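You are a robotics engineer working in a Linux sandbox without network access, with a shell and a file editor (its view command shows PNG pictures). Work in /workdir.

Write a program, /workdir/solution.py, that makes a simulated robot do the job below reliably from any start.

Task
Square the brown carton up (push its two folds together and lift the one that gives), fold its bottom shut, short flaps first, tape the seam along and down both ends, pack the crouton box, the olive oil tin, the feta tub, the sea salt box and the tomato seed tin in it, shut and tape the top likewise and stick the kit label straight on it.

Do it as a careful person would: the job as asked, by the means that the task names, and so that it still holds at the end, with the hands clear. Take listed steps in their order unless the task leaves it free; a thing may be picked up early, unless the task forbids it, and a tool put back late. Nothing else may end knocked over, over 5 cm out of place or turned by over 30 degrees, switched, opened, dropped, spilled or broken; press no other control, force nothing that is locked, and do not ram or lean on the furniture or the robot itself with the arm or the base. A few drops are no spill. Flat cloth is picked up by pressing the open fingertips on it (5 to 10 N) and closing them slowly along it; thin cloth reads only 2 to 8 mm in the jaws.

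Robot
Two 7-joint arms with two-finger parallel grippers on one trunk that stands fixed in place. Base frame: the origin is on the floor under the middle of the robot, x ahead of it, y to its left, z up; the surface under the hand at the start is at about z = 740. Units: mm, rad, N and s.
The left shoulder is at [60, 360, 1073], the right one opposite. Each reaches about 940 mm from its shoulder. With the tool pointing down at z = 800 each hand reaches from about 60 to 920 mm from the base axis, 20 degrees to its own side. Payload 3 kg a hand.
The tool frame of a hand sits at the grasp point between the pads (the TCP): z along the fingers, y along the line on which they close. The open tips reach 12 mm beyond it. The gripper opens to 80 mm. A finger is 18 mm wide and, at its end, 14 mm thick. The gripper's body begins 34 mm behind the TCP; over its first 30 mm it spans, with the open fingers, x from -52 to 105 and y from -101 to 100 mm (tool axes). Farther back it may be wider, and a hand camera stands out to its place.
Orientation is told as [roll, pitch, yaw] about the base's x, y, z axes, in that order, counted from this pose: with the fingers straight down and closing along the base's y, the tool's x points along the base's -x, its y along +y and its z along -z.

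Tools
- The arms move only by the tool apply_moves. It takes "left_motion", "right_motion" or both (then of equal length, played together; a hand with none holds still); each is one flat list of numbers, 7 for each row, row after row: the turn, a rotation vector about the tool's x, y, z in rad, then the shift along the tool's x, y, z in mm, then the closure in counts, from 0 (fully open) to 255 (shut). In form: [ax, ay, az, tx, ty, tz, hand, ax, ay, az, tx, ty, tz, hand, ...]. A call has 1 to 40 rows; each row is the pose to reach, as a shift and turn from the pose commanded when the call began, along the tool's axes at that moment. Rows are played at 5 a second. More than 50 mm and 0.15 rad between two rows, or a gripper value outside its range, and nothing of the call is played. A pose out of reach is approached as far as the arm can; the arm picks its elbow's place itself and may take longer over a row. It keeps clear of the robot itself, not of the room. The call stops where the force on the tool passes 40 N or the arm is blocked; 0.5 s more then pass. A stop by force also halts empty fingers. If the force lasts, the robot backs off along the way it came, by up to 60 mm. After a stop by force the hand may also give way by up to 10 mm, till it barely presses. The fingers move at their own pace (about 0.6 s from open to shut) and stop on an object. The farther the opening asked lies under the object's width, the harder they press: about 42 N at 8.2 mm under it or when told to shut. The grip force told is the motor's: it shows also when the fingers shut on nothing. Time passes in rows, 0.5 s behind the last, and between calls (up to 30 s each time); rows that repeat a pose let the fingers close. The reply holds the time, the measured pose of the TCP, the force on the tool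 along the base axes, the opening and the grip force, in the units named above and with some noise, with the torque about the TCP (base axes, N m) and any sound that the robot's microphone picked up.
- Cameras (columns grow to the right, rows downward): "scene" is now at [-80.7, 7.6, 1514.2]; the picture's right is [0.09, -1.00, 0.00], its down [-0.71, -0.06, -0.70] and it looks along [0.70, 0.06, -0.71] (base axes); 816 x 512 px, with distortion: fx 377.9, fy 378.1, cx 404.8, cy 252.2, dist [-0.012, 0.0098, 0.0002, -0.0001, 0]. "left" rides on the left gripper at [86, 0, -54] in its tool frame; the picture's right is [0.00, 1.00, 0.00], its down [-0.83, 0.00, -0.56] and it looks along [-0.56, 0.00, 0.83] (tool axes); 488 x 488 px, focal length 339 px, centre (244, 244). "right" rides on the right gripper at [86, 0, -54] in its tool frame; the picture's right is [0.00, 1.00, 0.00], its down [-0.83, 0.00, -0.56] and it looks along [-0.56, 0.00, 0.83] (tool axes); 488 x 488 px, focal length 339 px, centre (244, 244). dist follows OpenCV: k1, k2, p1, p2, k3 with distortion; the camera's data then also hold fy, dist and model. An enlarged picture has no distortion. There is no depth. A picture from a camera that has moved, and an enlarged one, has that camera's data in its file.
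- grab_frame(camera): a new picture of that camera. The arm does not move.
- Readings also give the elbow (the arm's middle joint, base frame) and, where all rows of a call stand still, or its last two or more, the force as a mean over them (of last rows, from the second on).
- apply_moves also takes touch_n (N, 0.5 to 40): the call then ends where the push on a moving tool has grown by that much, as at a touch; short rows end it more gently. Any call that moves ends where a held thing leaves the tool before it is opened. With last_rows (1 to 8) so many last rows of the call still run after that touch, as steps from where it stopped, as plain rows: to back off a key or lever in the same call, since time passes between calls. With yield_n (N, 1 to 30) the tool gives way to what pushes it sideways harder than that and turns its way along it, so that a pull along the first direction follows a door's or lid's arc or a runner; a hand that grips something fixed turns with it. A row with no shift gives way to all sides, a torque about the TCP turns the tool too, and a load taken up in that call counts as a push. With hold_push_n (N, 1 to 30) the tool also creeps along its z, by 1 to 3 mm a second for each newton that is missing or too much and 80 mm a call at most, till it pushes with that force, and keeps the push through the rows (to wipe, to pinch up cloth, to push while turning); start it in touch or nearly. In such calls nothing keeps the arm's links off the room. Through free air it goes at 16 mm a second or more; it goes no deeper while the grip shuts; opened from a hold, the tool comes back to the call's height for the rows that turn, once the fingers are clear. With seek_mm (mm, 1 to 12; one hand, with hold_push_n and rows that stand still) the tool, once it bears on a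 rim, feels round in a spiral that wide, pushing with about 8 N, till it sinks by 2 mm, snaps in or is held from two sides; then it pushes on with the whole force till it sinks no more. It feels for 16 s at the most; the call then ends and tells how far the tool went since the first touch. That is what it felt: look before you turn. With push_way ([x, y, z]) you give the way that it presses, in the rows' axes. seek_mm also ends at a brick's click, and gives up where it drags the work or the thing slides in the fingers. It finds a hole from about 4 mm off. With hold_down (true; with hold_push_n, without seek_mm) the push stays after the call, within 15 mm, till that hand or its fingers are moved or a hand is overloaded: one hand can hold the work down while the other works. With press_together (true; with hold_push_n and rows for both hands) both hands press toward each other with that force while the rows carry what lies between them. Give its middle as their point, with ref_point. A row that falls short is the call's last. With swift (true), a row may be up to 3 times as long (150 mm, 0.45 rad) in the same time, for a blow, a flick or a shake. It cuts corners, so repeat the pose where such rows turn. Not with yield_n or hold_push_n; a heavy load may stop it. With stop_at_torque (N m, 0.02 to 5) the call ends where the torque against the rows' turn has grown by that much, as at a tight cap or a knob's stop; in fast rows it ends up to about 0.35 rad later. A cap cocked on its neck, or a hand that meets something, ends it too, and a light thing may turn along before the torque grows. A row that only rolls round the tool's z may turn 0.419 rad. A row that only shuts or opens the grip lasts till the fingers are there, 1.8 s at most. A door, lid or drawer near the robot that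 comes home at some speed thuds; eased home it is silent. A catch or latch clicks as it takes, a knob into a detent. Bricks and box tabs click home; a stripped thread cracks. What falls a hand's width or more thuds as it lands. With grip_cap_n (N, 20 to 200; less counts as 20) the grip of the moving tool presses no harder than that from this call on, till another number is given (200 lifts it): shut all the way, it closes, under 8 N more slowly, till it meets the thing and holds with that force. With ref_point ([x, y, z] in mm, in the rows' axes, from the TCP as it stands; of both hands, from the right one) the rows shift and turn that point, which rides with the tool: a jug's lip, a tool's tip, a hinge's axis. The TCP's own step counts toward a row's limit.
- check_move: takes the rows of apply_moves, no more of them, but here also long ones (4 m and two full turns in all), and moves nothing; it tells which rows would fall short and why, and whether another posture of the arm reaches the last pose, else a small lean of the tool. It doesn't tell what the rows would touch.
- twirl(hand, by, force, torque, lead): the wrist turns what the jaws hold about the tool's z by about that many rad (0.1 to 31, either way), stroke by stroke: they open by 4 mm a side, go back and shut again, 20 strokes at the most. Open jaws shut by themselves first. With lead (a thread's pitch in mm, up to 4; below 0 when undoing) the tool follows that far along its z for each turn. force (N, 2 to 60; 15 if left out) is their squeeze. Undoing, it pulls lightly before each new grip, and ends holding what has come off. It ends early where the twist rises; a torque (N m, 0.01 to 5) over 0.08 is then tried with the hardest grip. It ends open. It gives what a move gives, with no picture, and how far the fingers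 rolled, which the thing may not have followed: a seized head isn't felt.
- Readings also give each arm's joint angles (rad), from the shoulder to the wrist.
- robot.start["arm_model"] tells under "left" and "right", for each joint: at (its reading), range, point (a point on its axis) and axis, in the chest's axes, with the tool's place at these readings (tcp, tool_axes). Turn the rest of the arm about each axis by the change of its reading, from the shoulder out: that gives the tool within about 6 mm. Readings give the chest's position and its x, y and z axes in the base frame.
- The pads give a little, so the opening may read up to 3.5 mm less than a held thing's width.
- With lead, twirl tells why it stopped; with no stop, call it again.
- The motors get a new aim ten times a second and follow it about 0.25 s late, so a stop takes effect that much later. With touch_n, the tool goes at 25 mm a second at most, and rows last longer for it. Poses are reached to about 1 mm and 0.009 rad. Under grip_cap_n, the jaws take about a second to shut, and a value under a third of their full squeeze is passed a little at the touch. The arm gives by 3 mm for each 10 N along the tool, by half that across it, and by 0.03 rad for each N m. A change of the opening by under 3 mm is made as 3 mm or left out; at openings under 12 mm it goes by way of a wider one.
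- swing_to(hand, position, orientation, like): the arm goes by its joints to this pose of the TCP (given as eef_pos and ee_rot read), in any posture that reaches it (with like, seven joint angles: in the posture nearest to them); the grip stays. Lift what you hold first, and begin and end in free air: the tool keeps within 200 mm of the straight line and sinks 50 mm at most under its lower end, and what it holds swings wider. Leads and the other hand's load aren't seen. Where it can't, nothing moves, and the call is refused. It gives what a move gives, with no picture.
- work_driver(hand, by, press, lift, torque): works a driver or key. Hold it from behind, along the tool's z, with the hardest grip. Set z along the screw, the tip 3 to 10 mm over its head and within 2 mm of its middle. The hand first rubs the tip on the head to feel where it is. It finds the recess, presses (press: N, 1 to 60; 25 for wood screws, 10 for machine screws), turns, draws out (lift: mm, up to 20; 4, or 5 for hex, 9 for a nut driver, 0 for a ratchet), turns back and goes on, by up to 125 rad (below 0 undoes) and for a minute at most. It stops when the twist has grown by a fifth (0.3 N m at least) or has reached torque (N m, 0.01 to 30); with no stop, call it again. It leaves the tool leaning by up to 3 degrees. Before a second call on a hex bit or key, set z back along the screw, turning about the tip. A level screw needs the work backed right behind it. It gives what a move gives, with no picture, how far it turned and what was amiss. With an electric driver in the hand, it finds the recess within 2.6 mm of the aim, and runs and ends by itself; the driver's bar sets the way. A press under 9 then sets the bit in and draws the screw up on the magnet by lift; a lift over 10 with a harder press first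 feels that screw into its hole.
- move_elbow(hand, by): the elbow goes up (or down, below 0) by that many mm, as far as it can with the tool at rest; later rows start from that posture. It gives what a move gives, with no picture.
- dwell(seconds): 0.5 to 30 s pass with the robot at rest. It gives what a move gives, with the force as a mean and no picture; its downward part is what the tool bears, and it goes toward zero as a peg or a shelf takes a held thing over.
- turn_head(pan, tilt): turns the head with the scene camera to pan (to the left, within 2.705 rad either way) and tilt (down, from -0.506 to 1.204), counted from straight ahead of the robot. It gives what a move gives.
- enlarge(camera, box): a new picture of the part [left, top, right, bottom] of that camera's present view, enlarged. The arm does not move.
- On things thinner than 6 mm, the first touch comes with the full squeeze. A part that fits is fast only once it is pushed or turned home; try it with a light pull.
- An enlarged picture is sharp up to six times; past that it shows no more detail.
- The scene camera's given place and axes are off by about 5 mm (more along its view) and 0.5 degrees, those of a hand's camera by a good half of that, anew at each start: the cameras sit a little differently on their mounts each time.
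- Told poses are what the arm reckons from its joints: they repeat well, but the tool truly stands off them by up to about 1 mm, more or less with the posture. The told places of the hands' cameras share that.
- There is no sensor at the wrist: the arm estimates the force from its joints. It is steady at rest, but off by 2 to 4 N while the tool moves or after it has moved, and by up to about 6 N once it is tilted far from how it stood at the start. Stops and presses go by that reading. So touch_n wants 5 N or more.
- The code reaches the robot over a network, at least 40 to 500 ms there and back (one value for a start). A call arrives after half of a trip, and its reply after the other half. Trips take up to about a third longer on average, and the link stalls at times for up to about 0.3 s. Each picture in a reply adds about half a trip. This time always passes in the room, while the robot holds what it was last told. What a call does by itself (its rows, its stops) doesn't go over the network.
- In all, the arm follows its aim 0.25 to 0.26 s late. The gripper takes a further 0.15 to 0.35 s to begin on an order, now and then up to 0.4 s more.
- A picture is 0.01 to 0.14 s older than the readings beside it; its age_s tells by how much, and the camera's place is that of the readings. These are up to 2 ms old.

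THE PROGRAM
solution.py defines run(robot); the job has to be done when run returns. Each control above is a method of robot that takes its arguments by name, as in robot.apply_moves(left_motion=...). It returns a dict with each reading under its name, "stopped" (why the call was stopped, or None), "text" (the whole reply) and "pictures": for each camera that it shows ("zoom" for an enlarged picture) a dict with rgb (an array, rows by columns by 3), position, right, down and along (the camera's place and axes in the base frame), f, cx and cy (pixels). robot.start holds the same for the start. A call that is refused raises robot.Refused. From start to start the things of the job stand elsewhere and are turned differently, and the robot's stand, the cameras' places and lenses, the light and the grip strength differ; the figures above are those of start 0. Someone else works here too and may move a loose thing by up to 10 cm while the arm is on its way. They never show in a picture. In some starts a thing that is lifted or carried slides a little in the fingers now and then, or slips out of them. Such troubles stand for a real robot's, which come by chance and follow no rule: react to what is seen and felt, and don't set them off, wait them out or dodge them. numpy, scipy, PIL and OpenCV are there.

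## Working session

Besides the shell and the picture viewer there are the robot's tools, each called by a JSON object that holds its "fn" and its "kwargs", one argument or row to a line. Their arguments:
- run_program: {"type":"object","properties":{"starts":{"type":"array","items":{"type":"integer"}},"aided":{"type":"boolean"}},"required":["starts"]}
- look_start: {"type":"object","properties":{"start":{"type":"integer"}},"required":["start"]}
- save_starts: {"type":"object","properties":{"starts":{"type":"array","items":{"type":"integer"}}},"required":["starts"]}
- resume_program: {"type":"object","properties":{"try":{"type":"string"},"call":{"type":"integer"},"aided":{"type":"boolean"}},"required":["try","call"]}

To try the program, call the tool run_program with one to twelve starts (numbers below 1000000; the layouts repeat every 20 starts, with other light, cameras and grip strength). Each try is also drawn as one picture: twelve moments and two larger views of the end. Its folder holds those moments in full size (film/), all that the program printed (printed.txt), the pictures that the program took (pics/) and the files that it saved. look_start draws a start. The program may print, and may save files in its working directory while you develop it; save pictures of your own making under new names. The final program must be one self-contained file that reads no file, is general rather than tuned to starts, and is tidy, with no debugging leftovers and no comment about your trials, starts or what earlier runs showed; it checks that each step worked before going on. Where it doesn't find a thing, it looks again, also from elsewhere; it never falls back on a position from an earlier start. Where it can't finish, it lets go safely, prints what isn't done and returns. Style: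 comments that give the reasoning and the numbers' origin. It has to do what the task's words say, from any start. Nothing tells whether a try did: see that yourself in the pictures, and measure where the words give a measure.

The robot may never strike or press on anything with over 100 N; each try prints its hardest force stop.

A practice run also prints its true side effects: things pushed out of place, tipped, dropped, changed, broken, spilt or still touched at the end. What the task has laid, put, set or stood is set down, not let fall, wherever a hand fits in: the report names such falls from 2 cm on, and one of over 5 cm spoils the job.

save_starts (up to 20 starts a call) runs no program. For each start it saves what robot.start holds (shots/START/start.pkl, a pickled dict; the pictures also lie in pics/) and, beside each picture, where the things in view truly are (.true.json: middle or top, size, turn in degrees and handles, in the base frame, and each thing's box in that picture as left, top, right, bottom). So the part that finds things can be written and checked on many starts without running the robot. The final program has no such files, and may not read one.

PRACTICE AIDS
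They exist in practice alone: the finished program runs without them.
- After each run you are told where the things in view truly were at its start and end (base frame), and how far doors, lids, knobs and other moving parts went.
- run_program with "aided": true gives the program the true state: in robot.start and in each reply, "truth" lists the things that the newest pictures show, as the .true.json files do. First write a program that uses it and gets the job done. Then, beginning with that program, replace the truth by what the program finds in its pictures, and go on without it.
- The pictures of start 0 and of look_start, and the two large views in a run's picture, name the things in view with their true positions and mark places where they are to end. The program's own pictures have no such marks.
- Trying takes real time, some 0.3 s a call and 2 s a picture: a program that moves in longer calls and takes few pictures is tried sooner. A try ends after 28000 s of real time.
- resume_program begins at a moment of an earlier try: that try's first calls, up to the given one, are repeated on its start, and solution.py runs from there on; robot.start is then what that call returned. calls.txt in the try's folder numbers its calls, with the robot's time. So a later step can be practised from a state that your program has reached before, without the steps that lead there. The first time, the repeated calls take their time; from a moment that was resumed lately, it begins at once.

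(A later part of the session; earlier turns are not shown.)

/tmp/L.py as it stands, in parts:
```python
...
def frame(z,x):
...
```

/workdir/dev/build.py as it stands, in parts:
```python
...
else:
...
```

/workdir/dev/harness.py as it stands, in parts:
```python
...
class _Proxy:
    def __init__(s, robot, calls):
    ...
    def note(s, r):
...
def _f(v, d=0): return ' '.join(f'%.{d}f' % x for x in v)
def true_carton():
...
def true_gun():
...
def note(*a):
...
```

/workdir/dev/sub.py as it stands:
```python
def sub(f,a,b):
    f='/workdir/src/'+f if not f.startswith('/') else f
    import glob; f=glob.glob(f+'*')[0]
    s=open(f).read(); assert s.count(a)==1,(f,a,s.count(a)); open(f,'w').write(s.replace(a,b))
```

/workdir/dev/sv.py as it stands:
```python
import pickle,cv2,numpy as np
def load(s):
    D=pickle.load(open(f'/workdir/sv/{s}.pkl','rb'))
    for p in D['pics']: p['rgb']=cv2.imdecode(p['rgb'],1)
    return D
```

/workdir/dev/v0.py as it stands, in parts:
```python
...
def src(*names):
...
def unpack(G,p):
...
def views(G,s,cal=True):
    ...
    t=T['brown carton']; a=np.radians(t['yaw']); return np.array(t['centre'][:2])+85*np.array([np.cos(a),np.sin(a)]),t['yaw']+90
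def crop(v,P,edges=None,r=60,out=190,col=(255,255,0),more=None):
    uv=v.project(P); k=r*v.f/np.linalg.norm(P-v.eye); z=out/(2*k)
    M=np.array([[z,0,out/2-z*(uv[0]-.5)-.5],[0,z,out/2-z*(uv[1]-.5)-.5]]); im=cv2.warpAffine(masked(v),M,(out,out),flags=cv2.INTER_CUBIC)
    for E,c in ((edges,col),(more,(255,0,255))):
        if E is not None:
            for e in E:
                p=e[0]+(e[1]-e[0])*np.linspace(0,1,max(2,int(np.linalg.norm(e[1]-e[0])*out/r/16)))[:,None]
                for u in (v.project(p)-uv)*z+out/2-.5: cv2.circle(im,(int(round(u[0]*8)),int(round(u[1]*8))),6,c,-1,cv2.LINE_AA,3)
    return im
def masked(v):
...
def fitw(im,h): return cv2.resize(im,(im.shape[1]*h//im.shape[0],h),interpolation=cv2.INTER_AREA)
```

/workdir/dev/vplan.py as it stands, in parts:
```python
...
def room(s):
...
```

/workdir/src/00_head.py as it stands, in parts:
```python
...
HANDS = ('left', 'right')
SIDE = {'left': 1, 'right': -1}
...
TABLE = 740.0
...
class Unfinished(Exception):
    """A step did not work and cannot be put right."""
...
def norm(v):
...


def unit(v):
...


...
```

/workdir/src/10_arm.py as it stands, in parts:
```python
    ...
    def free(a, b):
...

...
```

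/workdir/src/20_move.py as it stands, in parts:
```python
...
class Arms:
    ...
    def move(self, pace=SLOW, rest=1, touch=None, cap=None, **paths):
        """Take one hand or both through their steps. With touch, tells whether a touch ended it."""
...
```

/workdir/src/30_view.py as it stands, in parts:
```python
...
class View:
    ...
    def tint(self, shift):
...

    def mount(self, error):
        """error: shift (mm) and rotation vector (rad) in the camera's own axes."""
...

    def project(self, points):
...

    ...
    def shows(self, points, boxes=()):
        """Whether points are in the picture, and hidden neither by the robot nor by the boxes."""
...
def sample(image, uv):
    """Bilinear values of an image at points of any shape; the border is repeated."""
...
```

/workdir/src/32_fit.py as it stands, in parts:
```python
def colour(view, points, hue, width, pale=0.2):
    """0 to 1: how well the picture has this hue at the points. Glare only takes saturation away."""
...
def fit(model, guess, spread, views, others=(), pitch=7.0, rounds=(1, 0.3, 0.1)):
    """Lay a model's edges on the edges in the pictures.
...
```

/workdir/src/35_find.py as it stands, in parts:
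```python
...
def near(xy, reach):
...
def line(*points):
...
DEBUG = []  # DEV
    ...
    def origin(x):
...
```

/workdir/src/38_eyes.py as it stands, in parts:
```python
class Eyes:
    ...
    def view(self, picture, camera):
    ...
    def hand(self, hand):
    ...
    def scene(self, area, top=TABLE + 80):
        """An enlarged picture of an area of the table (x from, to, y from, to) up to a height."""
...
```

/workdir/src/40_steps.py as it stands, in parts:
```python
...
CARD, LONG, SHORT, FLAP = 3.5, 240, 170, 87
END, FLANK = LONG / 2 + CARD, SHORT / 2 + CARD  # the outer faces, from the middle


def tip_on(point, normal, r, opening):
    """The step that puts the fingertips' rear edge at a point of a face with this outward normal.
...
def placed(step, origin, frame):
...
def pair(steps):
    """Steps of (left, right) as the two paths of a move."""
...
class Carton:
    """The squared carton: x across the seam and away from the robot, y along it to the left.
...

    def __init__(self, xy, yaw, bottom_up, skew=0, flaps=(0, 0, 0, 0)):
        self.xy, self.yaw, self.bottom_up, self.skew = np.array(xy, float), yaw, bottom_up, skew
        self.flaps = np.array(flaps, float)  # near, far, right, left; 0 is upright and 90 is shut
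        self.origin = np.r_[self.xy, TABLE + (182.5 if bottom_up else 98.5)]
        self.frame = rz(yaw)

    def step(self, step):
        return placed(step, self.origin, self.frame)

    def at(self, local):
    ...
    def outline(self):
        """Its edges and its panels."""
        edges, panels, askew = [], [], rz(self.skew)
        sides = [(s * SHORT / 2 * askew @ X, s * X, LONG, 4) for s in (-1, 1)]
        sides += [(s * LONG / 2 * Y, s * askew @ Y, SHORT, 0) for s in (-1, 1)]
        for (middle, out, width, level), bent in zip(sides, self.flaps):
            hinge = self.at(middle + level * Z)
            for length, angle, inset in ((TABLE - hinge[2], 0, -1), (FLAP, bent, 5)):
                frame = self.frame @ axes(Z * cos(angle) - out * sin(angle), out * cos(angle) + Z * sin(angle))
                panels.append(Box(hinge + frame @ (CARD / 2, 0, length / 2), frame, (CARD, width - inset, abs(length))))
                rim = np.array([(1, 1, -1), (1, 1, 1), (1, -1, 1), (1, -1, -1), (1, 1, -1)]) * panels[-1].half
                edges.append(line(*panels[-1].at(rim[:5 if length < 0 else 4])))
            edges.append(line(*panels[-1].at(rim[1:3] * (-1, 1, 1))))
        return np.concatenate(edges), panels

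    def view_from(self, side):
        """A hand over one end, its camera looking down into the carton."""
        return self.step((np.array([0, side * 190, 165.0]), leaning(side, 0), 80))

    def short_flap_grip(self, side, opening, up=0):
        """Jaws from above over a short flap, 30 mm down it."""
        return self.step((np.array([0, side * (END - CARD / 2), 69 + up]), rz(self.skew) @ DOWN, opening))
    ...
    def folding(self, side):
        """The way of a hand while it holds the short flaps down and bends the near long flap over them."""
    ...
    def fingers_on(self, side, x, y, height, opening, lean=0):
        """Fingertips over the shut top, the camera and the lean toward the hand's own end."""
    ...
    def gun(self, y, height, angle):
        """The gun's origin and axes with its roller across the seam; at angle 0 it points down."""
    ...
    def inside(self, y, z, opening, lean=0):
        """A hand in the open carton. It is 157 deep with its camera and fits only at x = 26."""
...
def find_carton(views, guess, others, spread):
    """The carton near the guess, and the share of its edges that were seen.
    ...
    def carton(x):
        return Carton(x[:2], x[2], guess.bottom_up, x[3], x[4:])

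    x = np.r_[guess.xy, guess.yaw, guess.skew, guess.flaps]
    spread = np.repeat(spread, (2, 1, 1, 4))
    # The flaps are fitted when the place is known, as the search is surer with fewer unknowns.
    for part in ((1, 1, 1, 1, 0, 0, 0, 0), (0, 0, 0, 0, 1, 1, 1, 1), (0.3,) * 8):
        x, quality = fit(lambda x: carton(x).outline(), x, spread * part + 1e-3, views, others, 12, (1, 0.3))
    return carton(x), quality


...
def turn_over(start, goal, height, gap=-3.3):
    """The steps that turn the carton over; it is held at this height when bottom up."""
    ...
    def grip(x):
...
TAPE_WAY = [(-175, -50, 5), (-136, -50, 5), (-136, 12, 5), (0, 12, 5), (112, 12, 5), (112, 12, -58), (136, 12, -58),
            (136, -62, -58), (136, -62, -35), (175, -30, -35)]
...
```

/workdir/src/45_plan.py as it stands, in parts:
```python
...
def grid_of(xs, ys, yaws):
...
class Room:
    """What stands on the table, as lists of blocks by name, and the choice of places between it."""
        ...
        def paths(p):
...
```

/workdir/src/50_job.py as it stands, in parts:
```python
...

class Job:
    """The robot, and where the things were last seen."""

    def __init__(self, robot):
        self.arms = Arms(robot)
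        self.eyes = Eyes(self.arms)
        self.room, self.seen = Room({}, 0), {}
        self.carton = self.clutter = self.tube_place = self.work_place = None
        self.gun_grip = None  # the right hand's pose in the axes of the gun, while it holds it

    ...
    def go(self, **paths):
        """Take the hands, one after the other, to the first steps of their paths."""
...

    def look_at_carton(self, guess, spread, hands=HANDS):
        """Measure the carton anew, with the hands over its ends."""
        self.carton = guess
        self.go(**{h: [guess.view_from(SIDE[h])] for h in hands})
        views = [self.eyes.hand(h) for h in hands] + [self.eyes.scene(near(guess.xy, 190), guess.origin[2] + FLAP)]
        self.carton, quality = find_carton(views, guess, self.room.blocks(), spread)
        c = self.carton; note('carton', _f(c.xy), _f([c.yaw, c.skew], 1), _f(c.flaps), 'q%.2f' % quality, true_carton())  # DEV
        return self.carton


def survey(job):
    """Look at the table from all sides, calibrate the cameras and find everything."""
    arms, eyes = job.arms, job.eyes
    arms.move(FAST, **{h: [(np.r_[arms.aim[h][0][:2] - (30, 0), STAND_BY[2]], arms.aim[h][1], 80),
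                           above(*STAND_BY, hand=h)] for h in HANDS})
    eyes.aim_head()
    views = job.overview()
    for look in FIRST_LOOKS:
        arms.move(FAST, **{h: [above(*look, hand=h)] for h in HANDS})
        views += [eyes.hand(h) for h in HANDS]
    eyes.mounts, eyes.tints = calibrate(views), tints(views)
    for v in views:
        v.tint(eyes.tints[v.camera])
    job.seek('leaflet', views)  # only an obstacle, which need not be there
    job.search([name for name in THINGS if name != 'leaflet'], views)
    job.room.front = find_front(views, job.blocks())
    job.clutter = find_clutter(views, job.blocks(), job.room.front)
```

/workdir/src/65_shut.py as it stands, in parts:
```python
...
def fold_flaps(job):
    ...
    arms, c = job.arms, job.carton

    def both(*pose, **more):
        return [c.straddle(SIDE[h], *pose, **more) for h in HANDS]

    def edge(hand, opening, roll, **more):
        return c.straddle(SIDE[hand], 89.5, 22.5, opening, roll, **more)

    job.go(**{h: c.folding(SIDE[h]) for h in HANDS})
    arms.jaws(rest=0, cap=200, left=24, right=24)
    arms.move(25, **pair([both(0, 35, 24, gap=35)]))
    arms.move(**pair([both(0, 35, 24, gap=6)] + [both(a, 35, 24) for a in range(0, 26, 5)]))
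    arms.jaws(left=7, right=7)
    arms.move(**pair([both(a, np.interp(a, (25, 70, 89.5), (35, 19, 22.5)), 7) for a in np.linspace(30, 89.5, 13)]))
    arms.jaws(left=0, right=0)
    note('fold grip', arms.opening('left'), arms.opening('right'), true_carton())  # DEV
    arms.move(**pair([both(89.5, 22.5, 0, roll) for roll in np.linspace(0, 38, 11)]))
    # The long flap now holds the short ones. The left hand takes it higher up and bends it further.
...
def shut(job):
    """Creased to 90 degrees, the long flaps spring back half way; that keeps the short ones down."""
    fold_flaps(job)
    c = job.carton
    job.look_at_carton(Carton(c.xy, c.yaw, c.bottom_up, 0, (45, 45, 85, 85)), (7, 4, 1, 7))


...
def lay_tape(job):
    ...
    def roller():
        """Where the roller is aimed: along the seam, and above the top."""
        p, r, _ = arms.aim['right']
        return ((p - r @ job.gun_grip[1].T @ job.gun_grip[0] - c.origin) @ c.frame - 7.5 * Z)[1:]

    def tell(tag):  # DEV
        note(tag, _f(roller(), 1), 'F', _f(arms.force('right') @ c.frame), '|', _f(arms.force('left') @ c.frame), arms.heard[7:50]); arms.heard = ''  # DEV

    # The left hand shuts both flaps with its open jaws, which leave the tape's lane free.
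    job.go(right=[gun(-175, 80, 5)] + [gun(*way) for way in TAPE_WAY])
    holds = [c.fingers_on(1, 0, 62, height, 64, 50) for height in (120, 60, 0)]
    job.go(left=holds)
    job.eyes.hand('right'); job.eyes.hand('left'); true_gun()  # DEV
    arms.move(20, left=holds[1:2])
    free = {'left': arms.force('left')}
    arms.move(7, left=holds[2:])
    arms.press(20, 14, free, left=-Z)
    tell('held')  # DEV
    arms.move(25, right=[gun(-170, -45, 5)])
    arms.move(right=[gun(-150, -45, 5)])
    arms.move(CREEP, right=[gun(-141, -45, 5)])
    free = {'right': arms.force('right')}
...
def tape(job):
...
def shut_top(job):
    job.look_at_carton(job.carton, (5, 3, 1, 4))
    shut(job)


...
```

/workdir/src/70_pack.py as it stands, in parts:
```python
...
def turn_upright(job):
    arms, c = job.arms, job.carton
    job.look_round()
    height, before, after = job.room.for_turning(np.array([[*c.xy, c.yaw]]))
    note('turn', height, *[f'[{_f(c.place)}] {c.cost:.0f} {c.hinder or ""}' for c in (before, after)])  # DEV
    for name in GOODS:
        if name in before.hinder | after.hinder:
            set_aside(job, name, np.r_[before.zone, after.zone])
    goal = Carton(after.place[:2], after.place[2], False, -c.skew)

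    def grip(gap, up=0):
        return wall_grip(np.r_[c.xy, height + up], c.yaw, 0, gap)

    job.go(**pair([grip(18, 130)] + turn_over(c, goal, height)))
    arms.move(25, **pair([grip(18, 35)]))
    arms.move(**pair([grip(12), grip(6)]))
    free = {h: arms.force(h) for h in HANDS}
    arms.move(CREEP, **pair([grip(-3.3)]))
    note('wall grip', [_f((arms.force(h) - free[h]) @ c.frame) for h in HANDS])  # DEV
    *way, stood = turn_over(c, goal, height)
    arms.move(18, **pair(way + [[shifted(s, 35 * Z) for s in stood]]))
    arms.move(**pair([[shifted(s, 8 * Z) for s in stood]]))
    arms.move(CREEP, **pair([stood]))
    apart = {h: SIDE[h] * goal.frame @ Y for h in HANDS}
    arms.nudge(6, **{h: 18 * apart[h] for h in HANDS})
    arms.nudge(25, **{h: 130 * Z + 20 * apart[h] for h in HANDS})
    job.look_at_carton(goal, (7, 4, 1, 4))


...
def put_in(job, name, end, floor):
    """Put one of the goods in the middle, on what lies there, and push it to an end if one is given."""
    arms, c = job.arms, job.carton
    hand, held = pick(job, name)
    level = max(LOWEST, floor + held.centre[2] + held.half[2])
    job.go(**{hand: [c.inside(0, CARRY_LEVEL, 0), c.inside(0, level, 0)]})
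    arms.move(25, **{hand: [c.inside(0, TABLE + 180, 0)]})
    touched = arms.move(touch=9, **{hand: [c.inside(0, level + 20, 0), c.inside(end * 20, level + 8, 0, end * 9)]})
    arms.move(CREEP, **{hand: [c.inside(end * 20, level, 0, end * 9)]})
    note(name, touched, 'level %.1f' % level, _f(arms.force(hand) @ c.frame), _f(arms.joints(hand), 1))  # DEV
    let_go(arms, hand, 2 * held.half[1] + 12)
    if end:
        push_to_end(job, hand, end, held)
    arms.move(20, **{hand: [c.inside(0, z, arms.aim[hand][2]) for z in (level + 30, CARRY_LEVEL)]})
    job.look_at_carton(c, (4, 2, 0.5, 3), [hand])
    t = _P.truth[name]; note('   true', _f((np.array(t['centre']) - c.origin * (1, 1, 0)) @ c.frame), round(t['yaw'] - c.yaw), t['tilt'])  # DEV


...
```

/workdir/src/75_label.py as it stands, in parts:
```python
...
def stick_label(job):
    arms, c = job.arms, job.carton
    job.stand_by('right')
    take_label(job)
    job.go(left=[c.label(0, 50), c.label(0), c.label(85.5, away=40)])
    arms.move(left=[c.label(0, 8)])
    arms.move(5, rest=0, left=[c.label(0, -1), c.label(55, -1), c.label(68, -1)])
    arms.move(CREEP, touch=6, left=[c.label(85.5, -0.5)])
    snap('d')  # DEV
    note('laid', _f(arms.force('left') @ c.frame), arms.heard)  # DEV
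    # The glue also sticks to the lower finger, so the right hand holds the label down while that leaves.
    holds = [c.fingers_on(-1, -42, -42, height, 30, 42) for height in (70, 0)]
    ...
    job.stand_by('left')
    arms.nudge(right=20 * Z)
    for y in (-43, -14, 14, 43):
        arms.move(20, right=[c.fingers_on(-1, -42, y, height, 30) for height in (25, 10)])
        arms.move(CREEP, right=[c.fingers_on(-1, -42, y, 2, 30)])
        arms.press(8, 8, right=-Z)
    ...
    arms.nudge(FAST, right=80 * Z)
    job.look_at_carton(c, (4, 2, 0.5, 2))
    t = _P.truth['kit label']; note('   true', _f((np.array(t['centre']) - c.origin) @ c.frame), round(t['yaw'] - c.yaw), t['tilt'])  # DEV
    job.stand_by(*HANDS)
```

View /tmp/a.png

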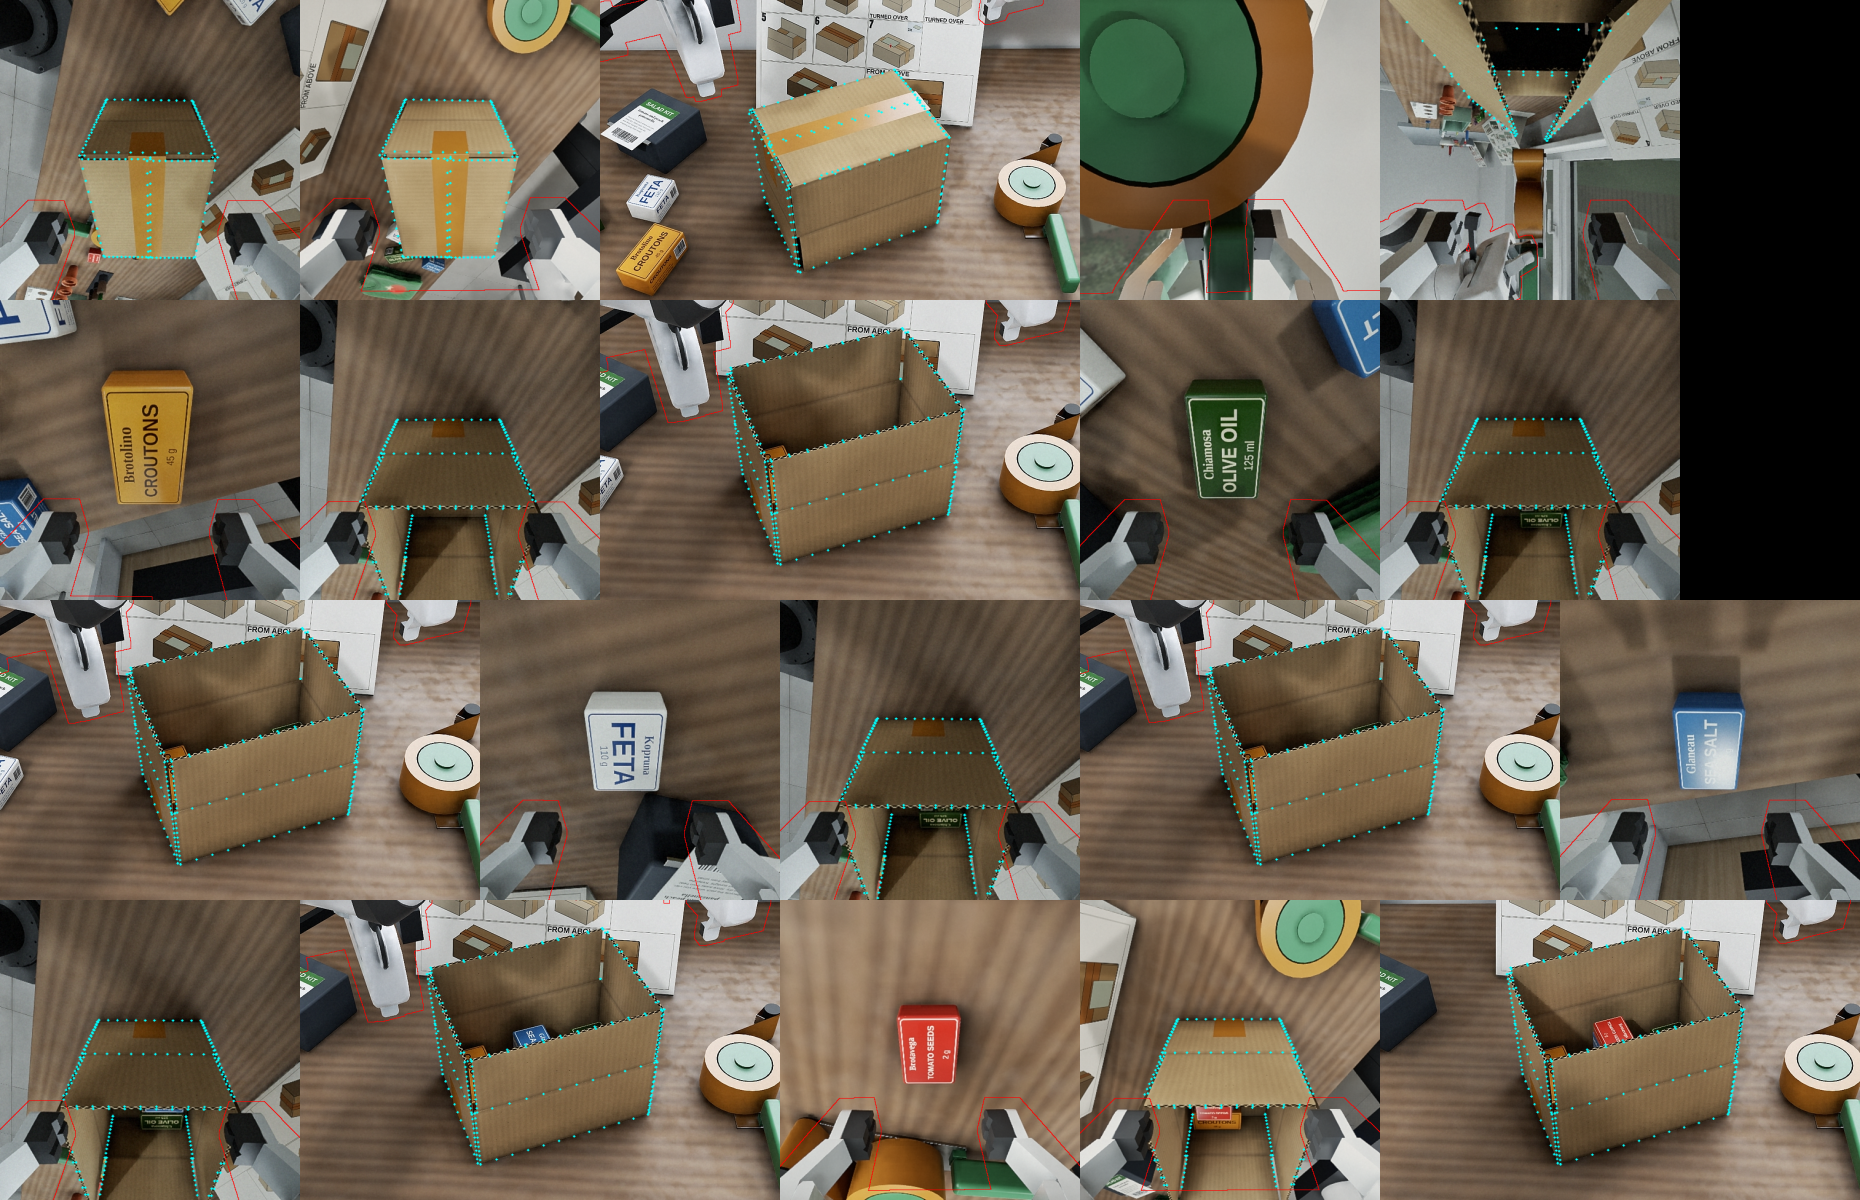

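```bash
cd /workdir && ./py - <<'E'
from sub import sub
sub('40_','''    def __init__(self, xy, yaw, bottom_up, skew=0, flaps=(0, 0, 0, 0)):
        self.xy, self.yaw, self.bottom_up, self.skew = np.array(xy, float), yaw, bottom_up, skew
''','''    def __init__(self, xy, yaw, bottom_up, skew=0, flaps=(0, 0, 0, 0), taped=False):
        self.xy, self.yaw, self.bottom_up, self.skew, self.taped = np.array(xy, float), yaw, bottom_up, skew, taped
''')
sub('40_','''    def step(self, step):
''','''    def with_flaps(self, flaps, taped=False):
        return Carton(self.xy, self.yaw, self.bottom_up, self.skew, flaps, taped)

    def step(self, step):
''')
sub('40_','''                edges.append(line(*panels[-1].at(rim[:5 if length < 0 else 4])))
            edges.append(line(*panels[-1].at(rim[1:3] * (-1, 1, 1))))
        return np.concatenate(edges), panels
''','''                edges.append(line(*panels[-1].at(rim[:5 if length < 0 else 4])))
            edges.append(line(*panels[-1].at(rim[1:3] * (-1, 1, 1))))
        if self.taped:  # the walls and the long flaps' ends still show, and so do the tape's edges
            edges = edges[::3] + [e[::2] for e in edges[1:6:3]] + [line(*self.lane(s * TAPE / 2)) for s in (1, -1)]
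        return np.concatenate(edges), panels

    def lane(self, x):
        """The corners of a line that runs with the tape, x off its middle."""
        return self.at([(x, -END, 7.5 - TAIL), (x, -END, 7.5), (x, END, 7.5), (x, END, 7.5 - TAIL)])
''')
sub('40_','''END, FLANK = LONG / 2 + CARD, SHORT / 2 + CARD  # the outer faces, from the middle
''','''END, FLANK = LONG / 2 + CARD, SHORT / 2 + CARD  # the outer faces, from the middle
TAPE, TAIL = 48, 56  # the tape's width, and how far it is to go down the ends
CREASED, SHUT = (48, 48, 86, 86), (90, 90, 90, 90)  # the flaps as they spring back, and under the tape
''')
sub('40_','''        return Carton(x[:2], x[2], guess.bottom_up, x[3], x[4:])

    x = np.r_[guess.xy, guess.yaw, guess.skew, guess.flaps]
    spread = np.repeat(spread, (2, 1, 1, 4))
    # The flaps are fitted when the place is known, as the search is surer with fewer unknowns.
    for part in ((1, 1, 1, 1, 0, 0, 0, 0), (0, 0, 0, 0, 1, 1, 1, 1), (0.3,) * 8):
        x, quality = fit(lambda x: carton(x).outline(), x, spread * part + 1e-3, views, others, 12, (1, 0.3))
    return carton(x), quality
''','''        return Carton(x[:2], x[2], guess.bottom_up, x[3], x[4:], guess.taped)

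    x = np.r_[guess.xy, guess.yaw, guess.skew, guess.flaps]
    spread = np.repeat(spread, (2, 1, 1, 4))
    # The flaps are fitted when the place is known, as the search is surer with fewer unknowns.
    for part in ((1, 1, 1, 1, 0, 0, 0, 0), (0, 0, 0, 0, 1, 1, 1, 1), (0.3,) * 8):
        x, quality = fit(lambda x: carton(x).outline(), x, spread * part + 1e-3, views, others, 12, (1, 0.3))
    return carton(x), quality


def search_carton(views, guess, others, spread):
    """Like find_carton, for a carton that may have been moved by 100 mm and turned."""
    def carton(x):
        return Carton(x[:2], x[2], guess.bottom_up, guess.skew, guess.flaps, guess.taped)

    shifts = [s for s in grid_of(range(-105, 106, 30), range(-105, 106, 30), (-14, 0, 14)) if norm(s[:2]) < 125]
    fits = [fit(lambda x: carton(x).outline(), np.r_[guess.xy, guess.yaw] + s, (11, 11, 5), views, others, 30, (1,))
            for s in shifts]
    return max((find_carton(views, carton(x), others, spread) for x, _ in sorted(fits, key=lambda f: -f[1])[:4]),
               key=lambda f: f[1])


def taped_share(views, c):
    """The shares of the right tail, the seam and the left tail that show tape.

    Tape takes the blue out of the card's colour. Where it glares, another picture shows that.
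    """
    def blue(view, points):
        r, _, b = np.moveaxis(sample(view.log, view.project(points)), -1, 0)
        return b - r

    shares = []
    for leg, normal in enumerate(np.array([-Y, Z, Y]) @ c.frame.T):
        lines = np.array([np.linspace(*c.lane(x)[leg:leg + 2], 14)[1:-1] for x in (-38, -14, 14, 38)])
        step = np.zeros(lines.shape[1])
        for v in views:
            if unit(v.eye - lines[0, 0]) @ normal > 0.15:
                b = blue(v, lines)
                step = np.maximum(step, (b[::3].max(0) - b[1:3].max(0)) * v.shows(lines).all(0))
        if DEBUG: DEBUG.append(step.round(2))  # DEV
        shares.append(np.mean(step > 0.12))
    return np.array(shares)
''')
sub('/workdir/dev/v0.py','def crop(','''def run_views(G,run):
    D=pickle.load(open(glob.glob(f'/workdir/runs/{run}*')[0]+'/views.pkl','rb'))
    return [unpack(G,p).mount(D['mounts'][p['tag']]).tint(D['tints'][p['tag']]) for p in D['views']]
def carton_of(G,v):
    k=v.info['carton']; return G['Carton'](k['xy'],k['yaw'],k['bottom_up'],k['skew'],k['flaps'],k.get('taped',False))
def show(G,v,c=None,h=300,E=None,P=()):
    im=masked(v)
    if E is None: E,P=(c or carton_of(G,v)).outline()
    for e in E:
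        p=np.linspace(e[0],e[1],12); p=p[v.shows(p,P)]
        for u in v.project(p): cv2.circle(im,(int(u[0]*8-4),int(u[1]*8-4)),10,(255,255,0),-1,cv2.LINE_AA,3)
    return fitw(im,h)
def crop(''')
E
cat > /tmp/t.py <<'E'
from v0 import *
G=src(); globals().update(G)
B={v.info['call']:v for v in run_views(G,'068')}
rng=np.random.default_rng(0)
for calls,taped in (((249,250,251),1),((594,595,596),1),((661,662,663),1),((287,288,289),0),((493,494,495),0),((323,324),0),((174,),0)):
    V=[B[k] for k in calls]; c=carton_of(G,V[0])
    if taped: c=c.with_flaps(SHUT,True)
    t=time.time(); f,q=find_carton(V,c,[],(7,4,1,0 if taped else 4)); print(calls,f.xy.round(),round(f.yaw,1),round(q,2),round(time.time()-t,2))
    if taped: DEBUG[:]=[0]; print('   ',taped_share(V,f),[d.min() for d in DEBUG[1:]], 'as creased',round(find_carton(V,f.with_flaps(CREASED),[],(4,2,1,7))[1],2))
    else: print('    as taped',round(find_carton(V,f.with_flaps(SHUT,True),[],(4,2,1,0))[1],2), taped_share(V,f))
    for i in range(3):
        e=unit(rng.normal(0,1,2))*rng.uniform(30,100); a=rng.uniform(-20,20)
        g=Carton(f.xy+e,f.yaw+a,f.bottom_up,f.skew,f.flaps,f.taped)
        q0=find_carton(V,g,[],(7,4,1,4*(1-taped)))[1]; t=time.time(); s,q=search_carton(V,g,[],(7,4,1,4*(1-taped)))
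        print('      wrong q %.2f'%q0,'->',(s.xy-f.xy).round(),round(s.yaw-f.yaw,1),round(q,2),round(time.time()-t,1))
E
./py /tmp/t.py
```

```text
(249, 250, 251) [610.  23.] 24.6 0.59 0.19
    [1. 1. 1.] [np.float64(0.64), np.float64(0.51), np.float64(0.63)] as creased 0.4
      wrong q 0.18 -> [0. 0.] 0.0 0.59 3.1
      wrong q 0.13 -> [0. 0.] 0.0 0.59 3.1
      wrong q 0.11 -> [0. 0.] 0.0 0.59 2.9
(594, 595, 596) [615.   6.] 23.2 0.58 0.17
    [1. 1. 1.] [np.float64(0.71), np.float64(0.55), np.float64(0.65)] as creased 0.36
      wrong q 0.17 -> [0. 0.] 0.0 0.59 2.8
      wrong q 0.27 -> [-0. -0.] -0.0 0.59 2.6
      wrong q 0.25 -> [-0.  0.] -0.0 0.59 2.5
(661, 662, 663) [615.   6.] 23.3 0.59 0.17
    [1. 1. 1.] [np.float64(0.73), np.float64(0.51), np.float64(0.62)] as creased 0.38
      wrong q 0.13 -> [-0. -0.] 0.0 0.59 2.4
      wrong q 0.14 -> [-0. -0.] 0.0 0.59 2.5
      wrong q 0.29 -> [-0.  0.] 0.0 0.59 2.5
(287, 288, 289) [612.   1.] 20.5 0.68 0.16
    as taped 0.32 [0.16666667 0.         0.16666667]
      wrong q 0.18 -> [-0.  0.] 0.0 0.68 2.5
      wrong q 0.17 -> [-0.  0.] -0.0 0.68 2.5
      wrong q 0.30 -> [-0.  0.] -0.0 0.68 2.6
(493, 494, 495) [615.   7.] 23.2 0.61 0.16
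    as taped 0.45 [0.16666667 0.5        0.16666667]
      wrong q 0.21 -> [ 0. -0.] 0.0 0.61 2.6
      wrong q 0.33 -> [0. 0.] 0.0 0.61 2.6
      wrong q 0.22 -> [ 0. -0.] 0.1 0.62 2.6
(323, 324) [613.   1.] 20.6 0.69 0.12
    as taped 0.34 [0.         0.08333333 0.16666667]
      wrong q 0.24 -> [ 0. -0.] -0.0 0.69 2.2
      wrong q 0.28 -> [ 0. -0.] 0.0 0.69 2.2
      wrong q 0.22 -> [ 0. -0.] 0.0 0.69 2.3
(174,) [608.  31.] 24.6 0.71 0.07
    as taped 0.42 [0. 0. 0.]
      wrong q 0.40 -> [ 0. -0.] -0.1 0.7 1.3
      wrong q 0.43 -> [-0.  0.] 0.0 0.72 1.2
      wrong q 0.47 -> [-21. 158.] -0.1 0.56 1.1
```

```bash
cd /workdir && ./py - <<'E'
from sub import sub
sub('40_','step > 0.12','step > 0.25')
s=open('/workdir/src/50_job.py').read()
a=s.index('    def look_at_carton'); b=s.index('def survey')
s=s[:a]+'''    def see_carton(self, hands, spread=(5, 3, 1, 4)):
        """Measure the carton from where the hands are; tells by how much its corners have moved."""
        old, blocks = self.carton, self.room.blocks()
        self.views = [self.eyes.hand(h) for h in hands] + [self.eyes.scene(near(old.xy, 190), old.origin[2] + FLAP)]
        c, quality = find_carton(self.views, old, blocks, spread)
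        if quality < CARTON_SEEN:
            note('carton not there q%.2f' % quality)  # DEV
            self.views[-1] = self.eyes.scene(near(old.xy, 290), old.origin[2] + FLAP)
            c, quality = search_carton(self.views, old, blocks, spread)
        note('carton', _f(c.xy), _f([c.yaw, c.skew], 1), _f(c.flaps), 'q%.2f' % quality, true_carton())  # DEV
        if quality < CARTON_SEEN:
            raise Unfinished('cannot find the carton')
        self.carton = c
        return norm(c.xy - old.xy) + 2.6 * abs(c.yaw - old.yaw)

    def look_at_carton(self, guess, spread=(7, 4, 1, 4)):
        """Measure the carton well, with the hands over its ends."""
        self.carton = guess
        for _ in range(3):
            self.go(**{h: [self.carton.view_from(SIDE[h])] for h in HANDS})
            if self.see_carton(HANDS, spread) < 50:
                break
        return self.carton

    def come_to_carton(self, paths):
        """Take the hands to the first steps of paths(carton), and see that it has stayed where it was."""
        for _ in range(4):
            c = self.carton
            self.go(**paths(c))
            if self.see_carton(list(paths(c))) < 7:
                self.carton = c
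                return c
            self.look_at_carton(self.carton)
        raise Unfinished('the carton does not stay in its place')


'''+s[b:]
s=s.replace('''class Job:''','''CARTON_SEEN = 0.42  # a right fit shows over half of the edges, a wrong one a third at most


class Job:''').replace('''        self.room, self.seen = Room({}, 0), {}
''','''        self.room, self.seen, self.views = Room({}, 0), {}, []
''')
open('/workdir/src/50_job.py','w').write(s)
sub('65_','''    arms, c = job.arms, job.carton

    def both(''','''    arms, c = job.arms, job.come_to_carton(lambda c: {h: c.folding(SIDE[h]) for h in HANDS})

    def both(''')
sub('65_','''    job.go(**{h: c.folding(SIDE[h]) for h in HANDS})
''','')
sub('65_','''    c = job.carton
    job.look_at_carton(Carton(c.xy, c.yaw, c.bottom_up, 0, (45, 45, 85, 85)), (7, 4, 1, 7))
''','''    job.look_at_carton(job.carton.with_flaps(CREASED), (7, 4, 1, 7))
''')
sub('65_','''    c = job.carton
    job.look_at_carton(Carton(c.xy, c.yaw, c.bottom_up, c.skew, (90, 90, 90, 90)), (7, 4, 1, 3))
''','''    c = job.look_at_carton(job.carton.with_flaps(SHUT, True), (7, 4, 1, 0))
    DEBUG[:] = [0]; note('taped', _f(taped_share(job.views, c), 2), _f([d.min() for d in DEBUG[1:]], 2)); DEBUG.clear()  # DEV
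''')
sub('65_','''    arms, c = job.arms, job.carton
    along = c.frame @ Y
''','''    def hold(c):
        """The left hand shuts both flaps with its open jaws, which leave the tape's lane free."""
        return [c.fingers_on(1, 0, 62, height, 64, 50) for height in (120, 60, 0)]

    arms = job.arms
    c = job.come_to_carton(lambda c: {'right': [placed(job.gun_grip, *c.gun(*way)) for way in [(-175, 80, 5)] + TAPE_WAY],
                                      'left': hold(c)})
    along, holds = c.frame @ Y, hold(c)
''')
sub('65_','''    # The left hand shuts both flaps with its open jaws, which leave the tape's lane free.
    job.go(right=[gun(-175, 80, 5)] + [gun(*way) for way in TAPE_WAY])
    holds = [c.fingers_on(1, 0, 62, height, 64, 50) for height in (120, 60, 0)]
    job.go(left=holds)
    job.eyes.hand('right'); job.eyes.hand('left'); true_gun()  # DEV
''','''    true_gun()  # DEV
''')
sub('65_','''    job.look_at_carton(job.carton, (5, 3, 1, 4))
''','''    job.look_at_carton(job.carton)
''')
sub('70_','''    job.go(**pair([grip(18, 130)] + turn_over(c, goal, height)))
''','''    job.go(**pair([grip(18, 130)] + turn_over(c, goal, height)))
    job.see_carton(HANDS, (5, 3, 1, 0)); job.carton = c  # DEV
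''')
sub('70_','''    job.look_at_carton(goal, (7, 4, 1, 4))''','''    job.look_at_carton(goal)''')
sub('70_','''    arms.move(25, **{hand: [c.inside(0, TABLE + 180, 0)]})
''','''    job.see_carton([hand]); job.carton = c  # DEV
    arms.move(25, **{hand: [c.inside(0, TABLE + 180, 0)]})
''')
sub('70_','''    job.look_at_carton(c, (4, 2, 0.5, 3), [hand])
''','''    job.see_carton([hand])
''')
sub('75_','''    job.look_at_carton(c, (4, 2, 0.5, 2))
''','''    c = job.look_at_carton(c, (7, 4, 1, 0))
''')
E
./py dev/build.py
```

```text
(no output)
```

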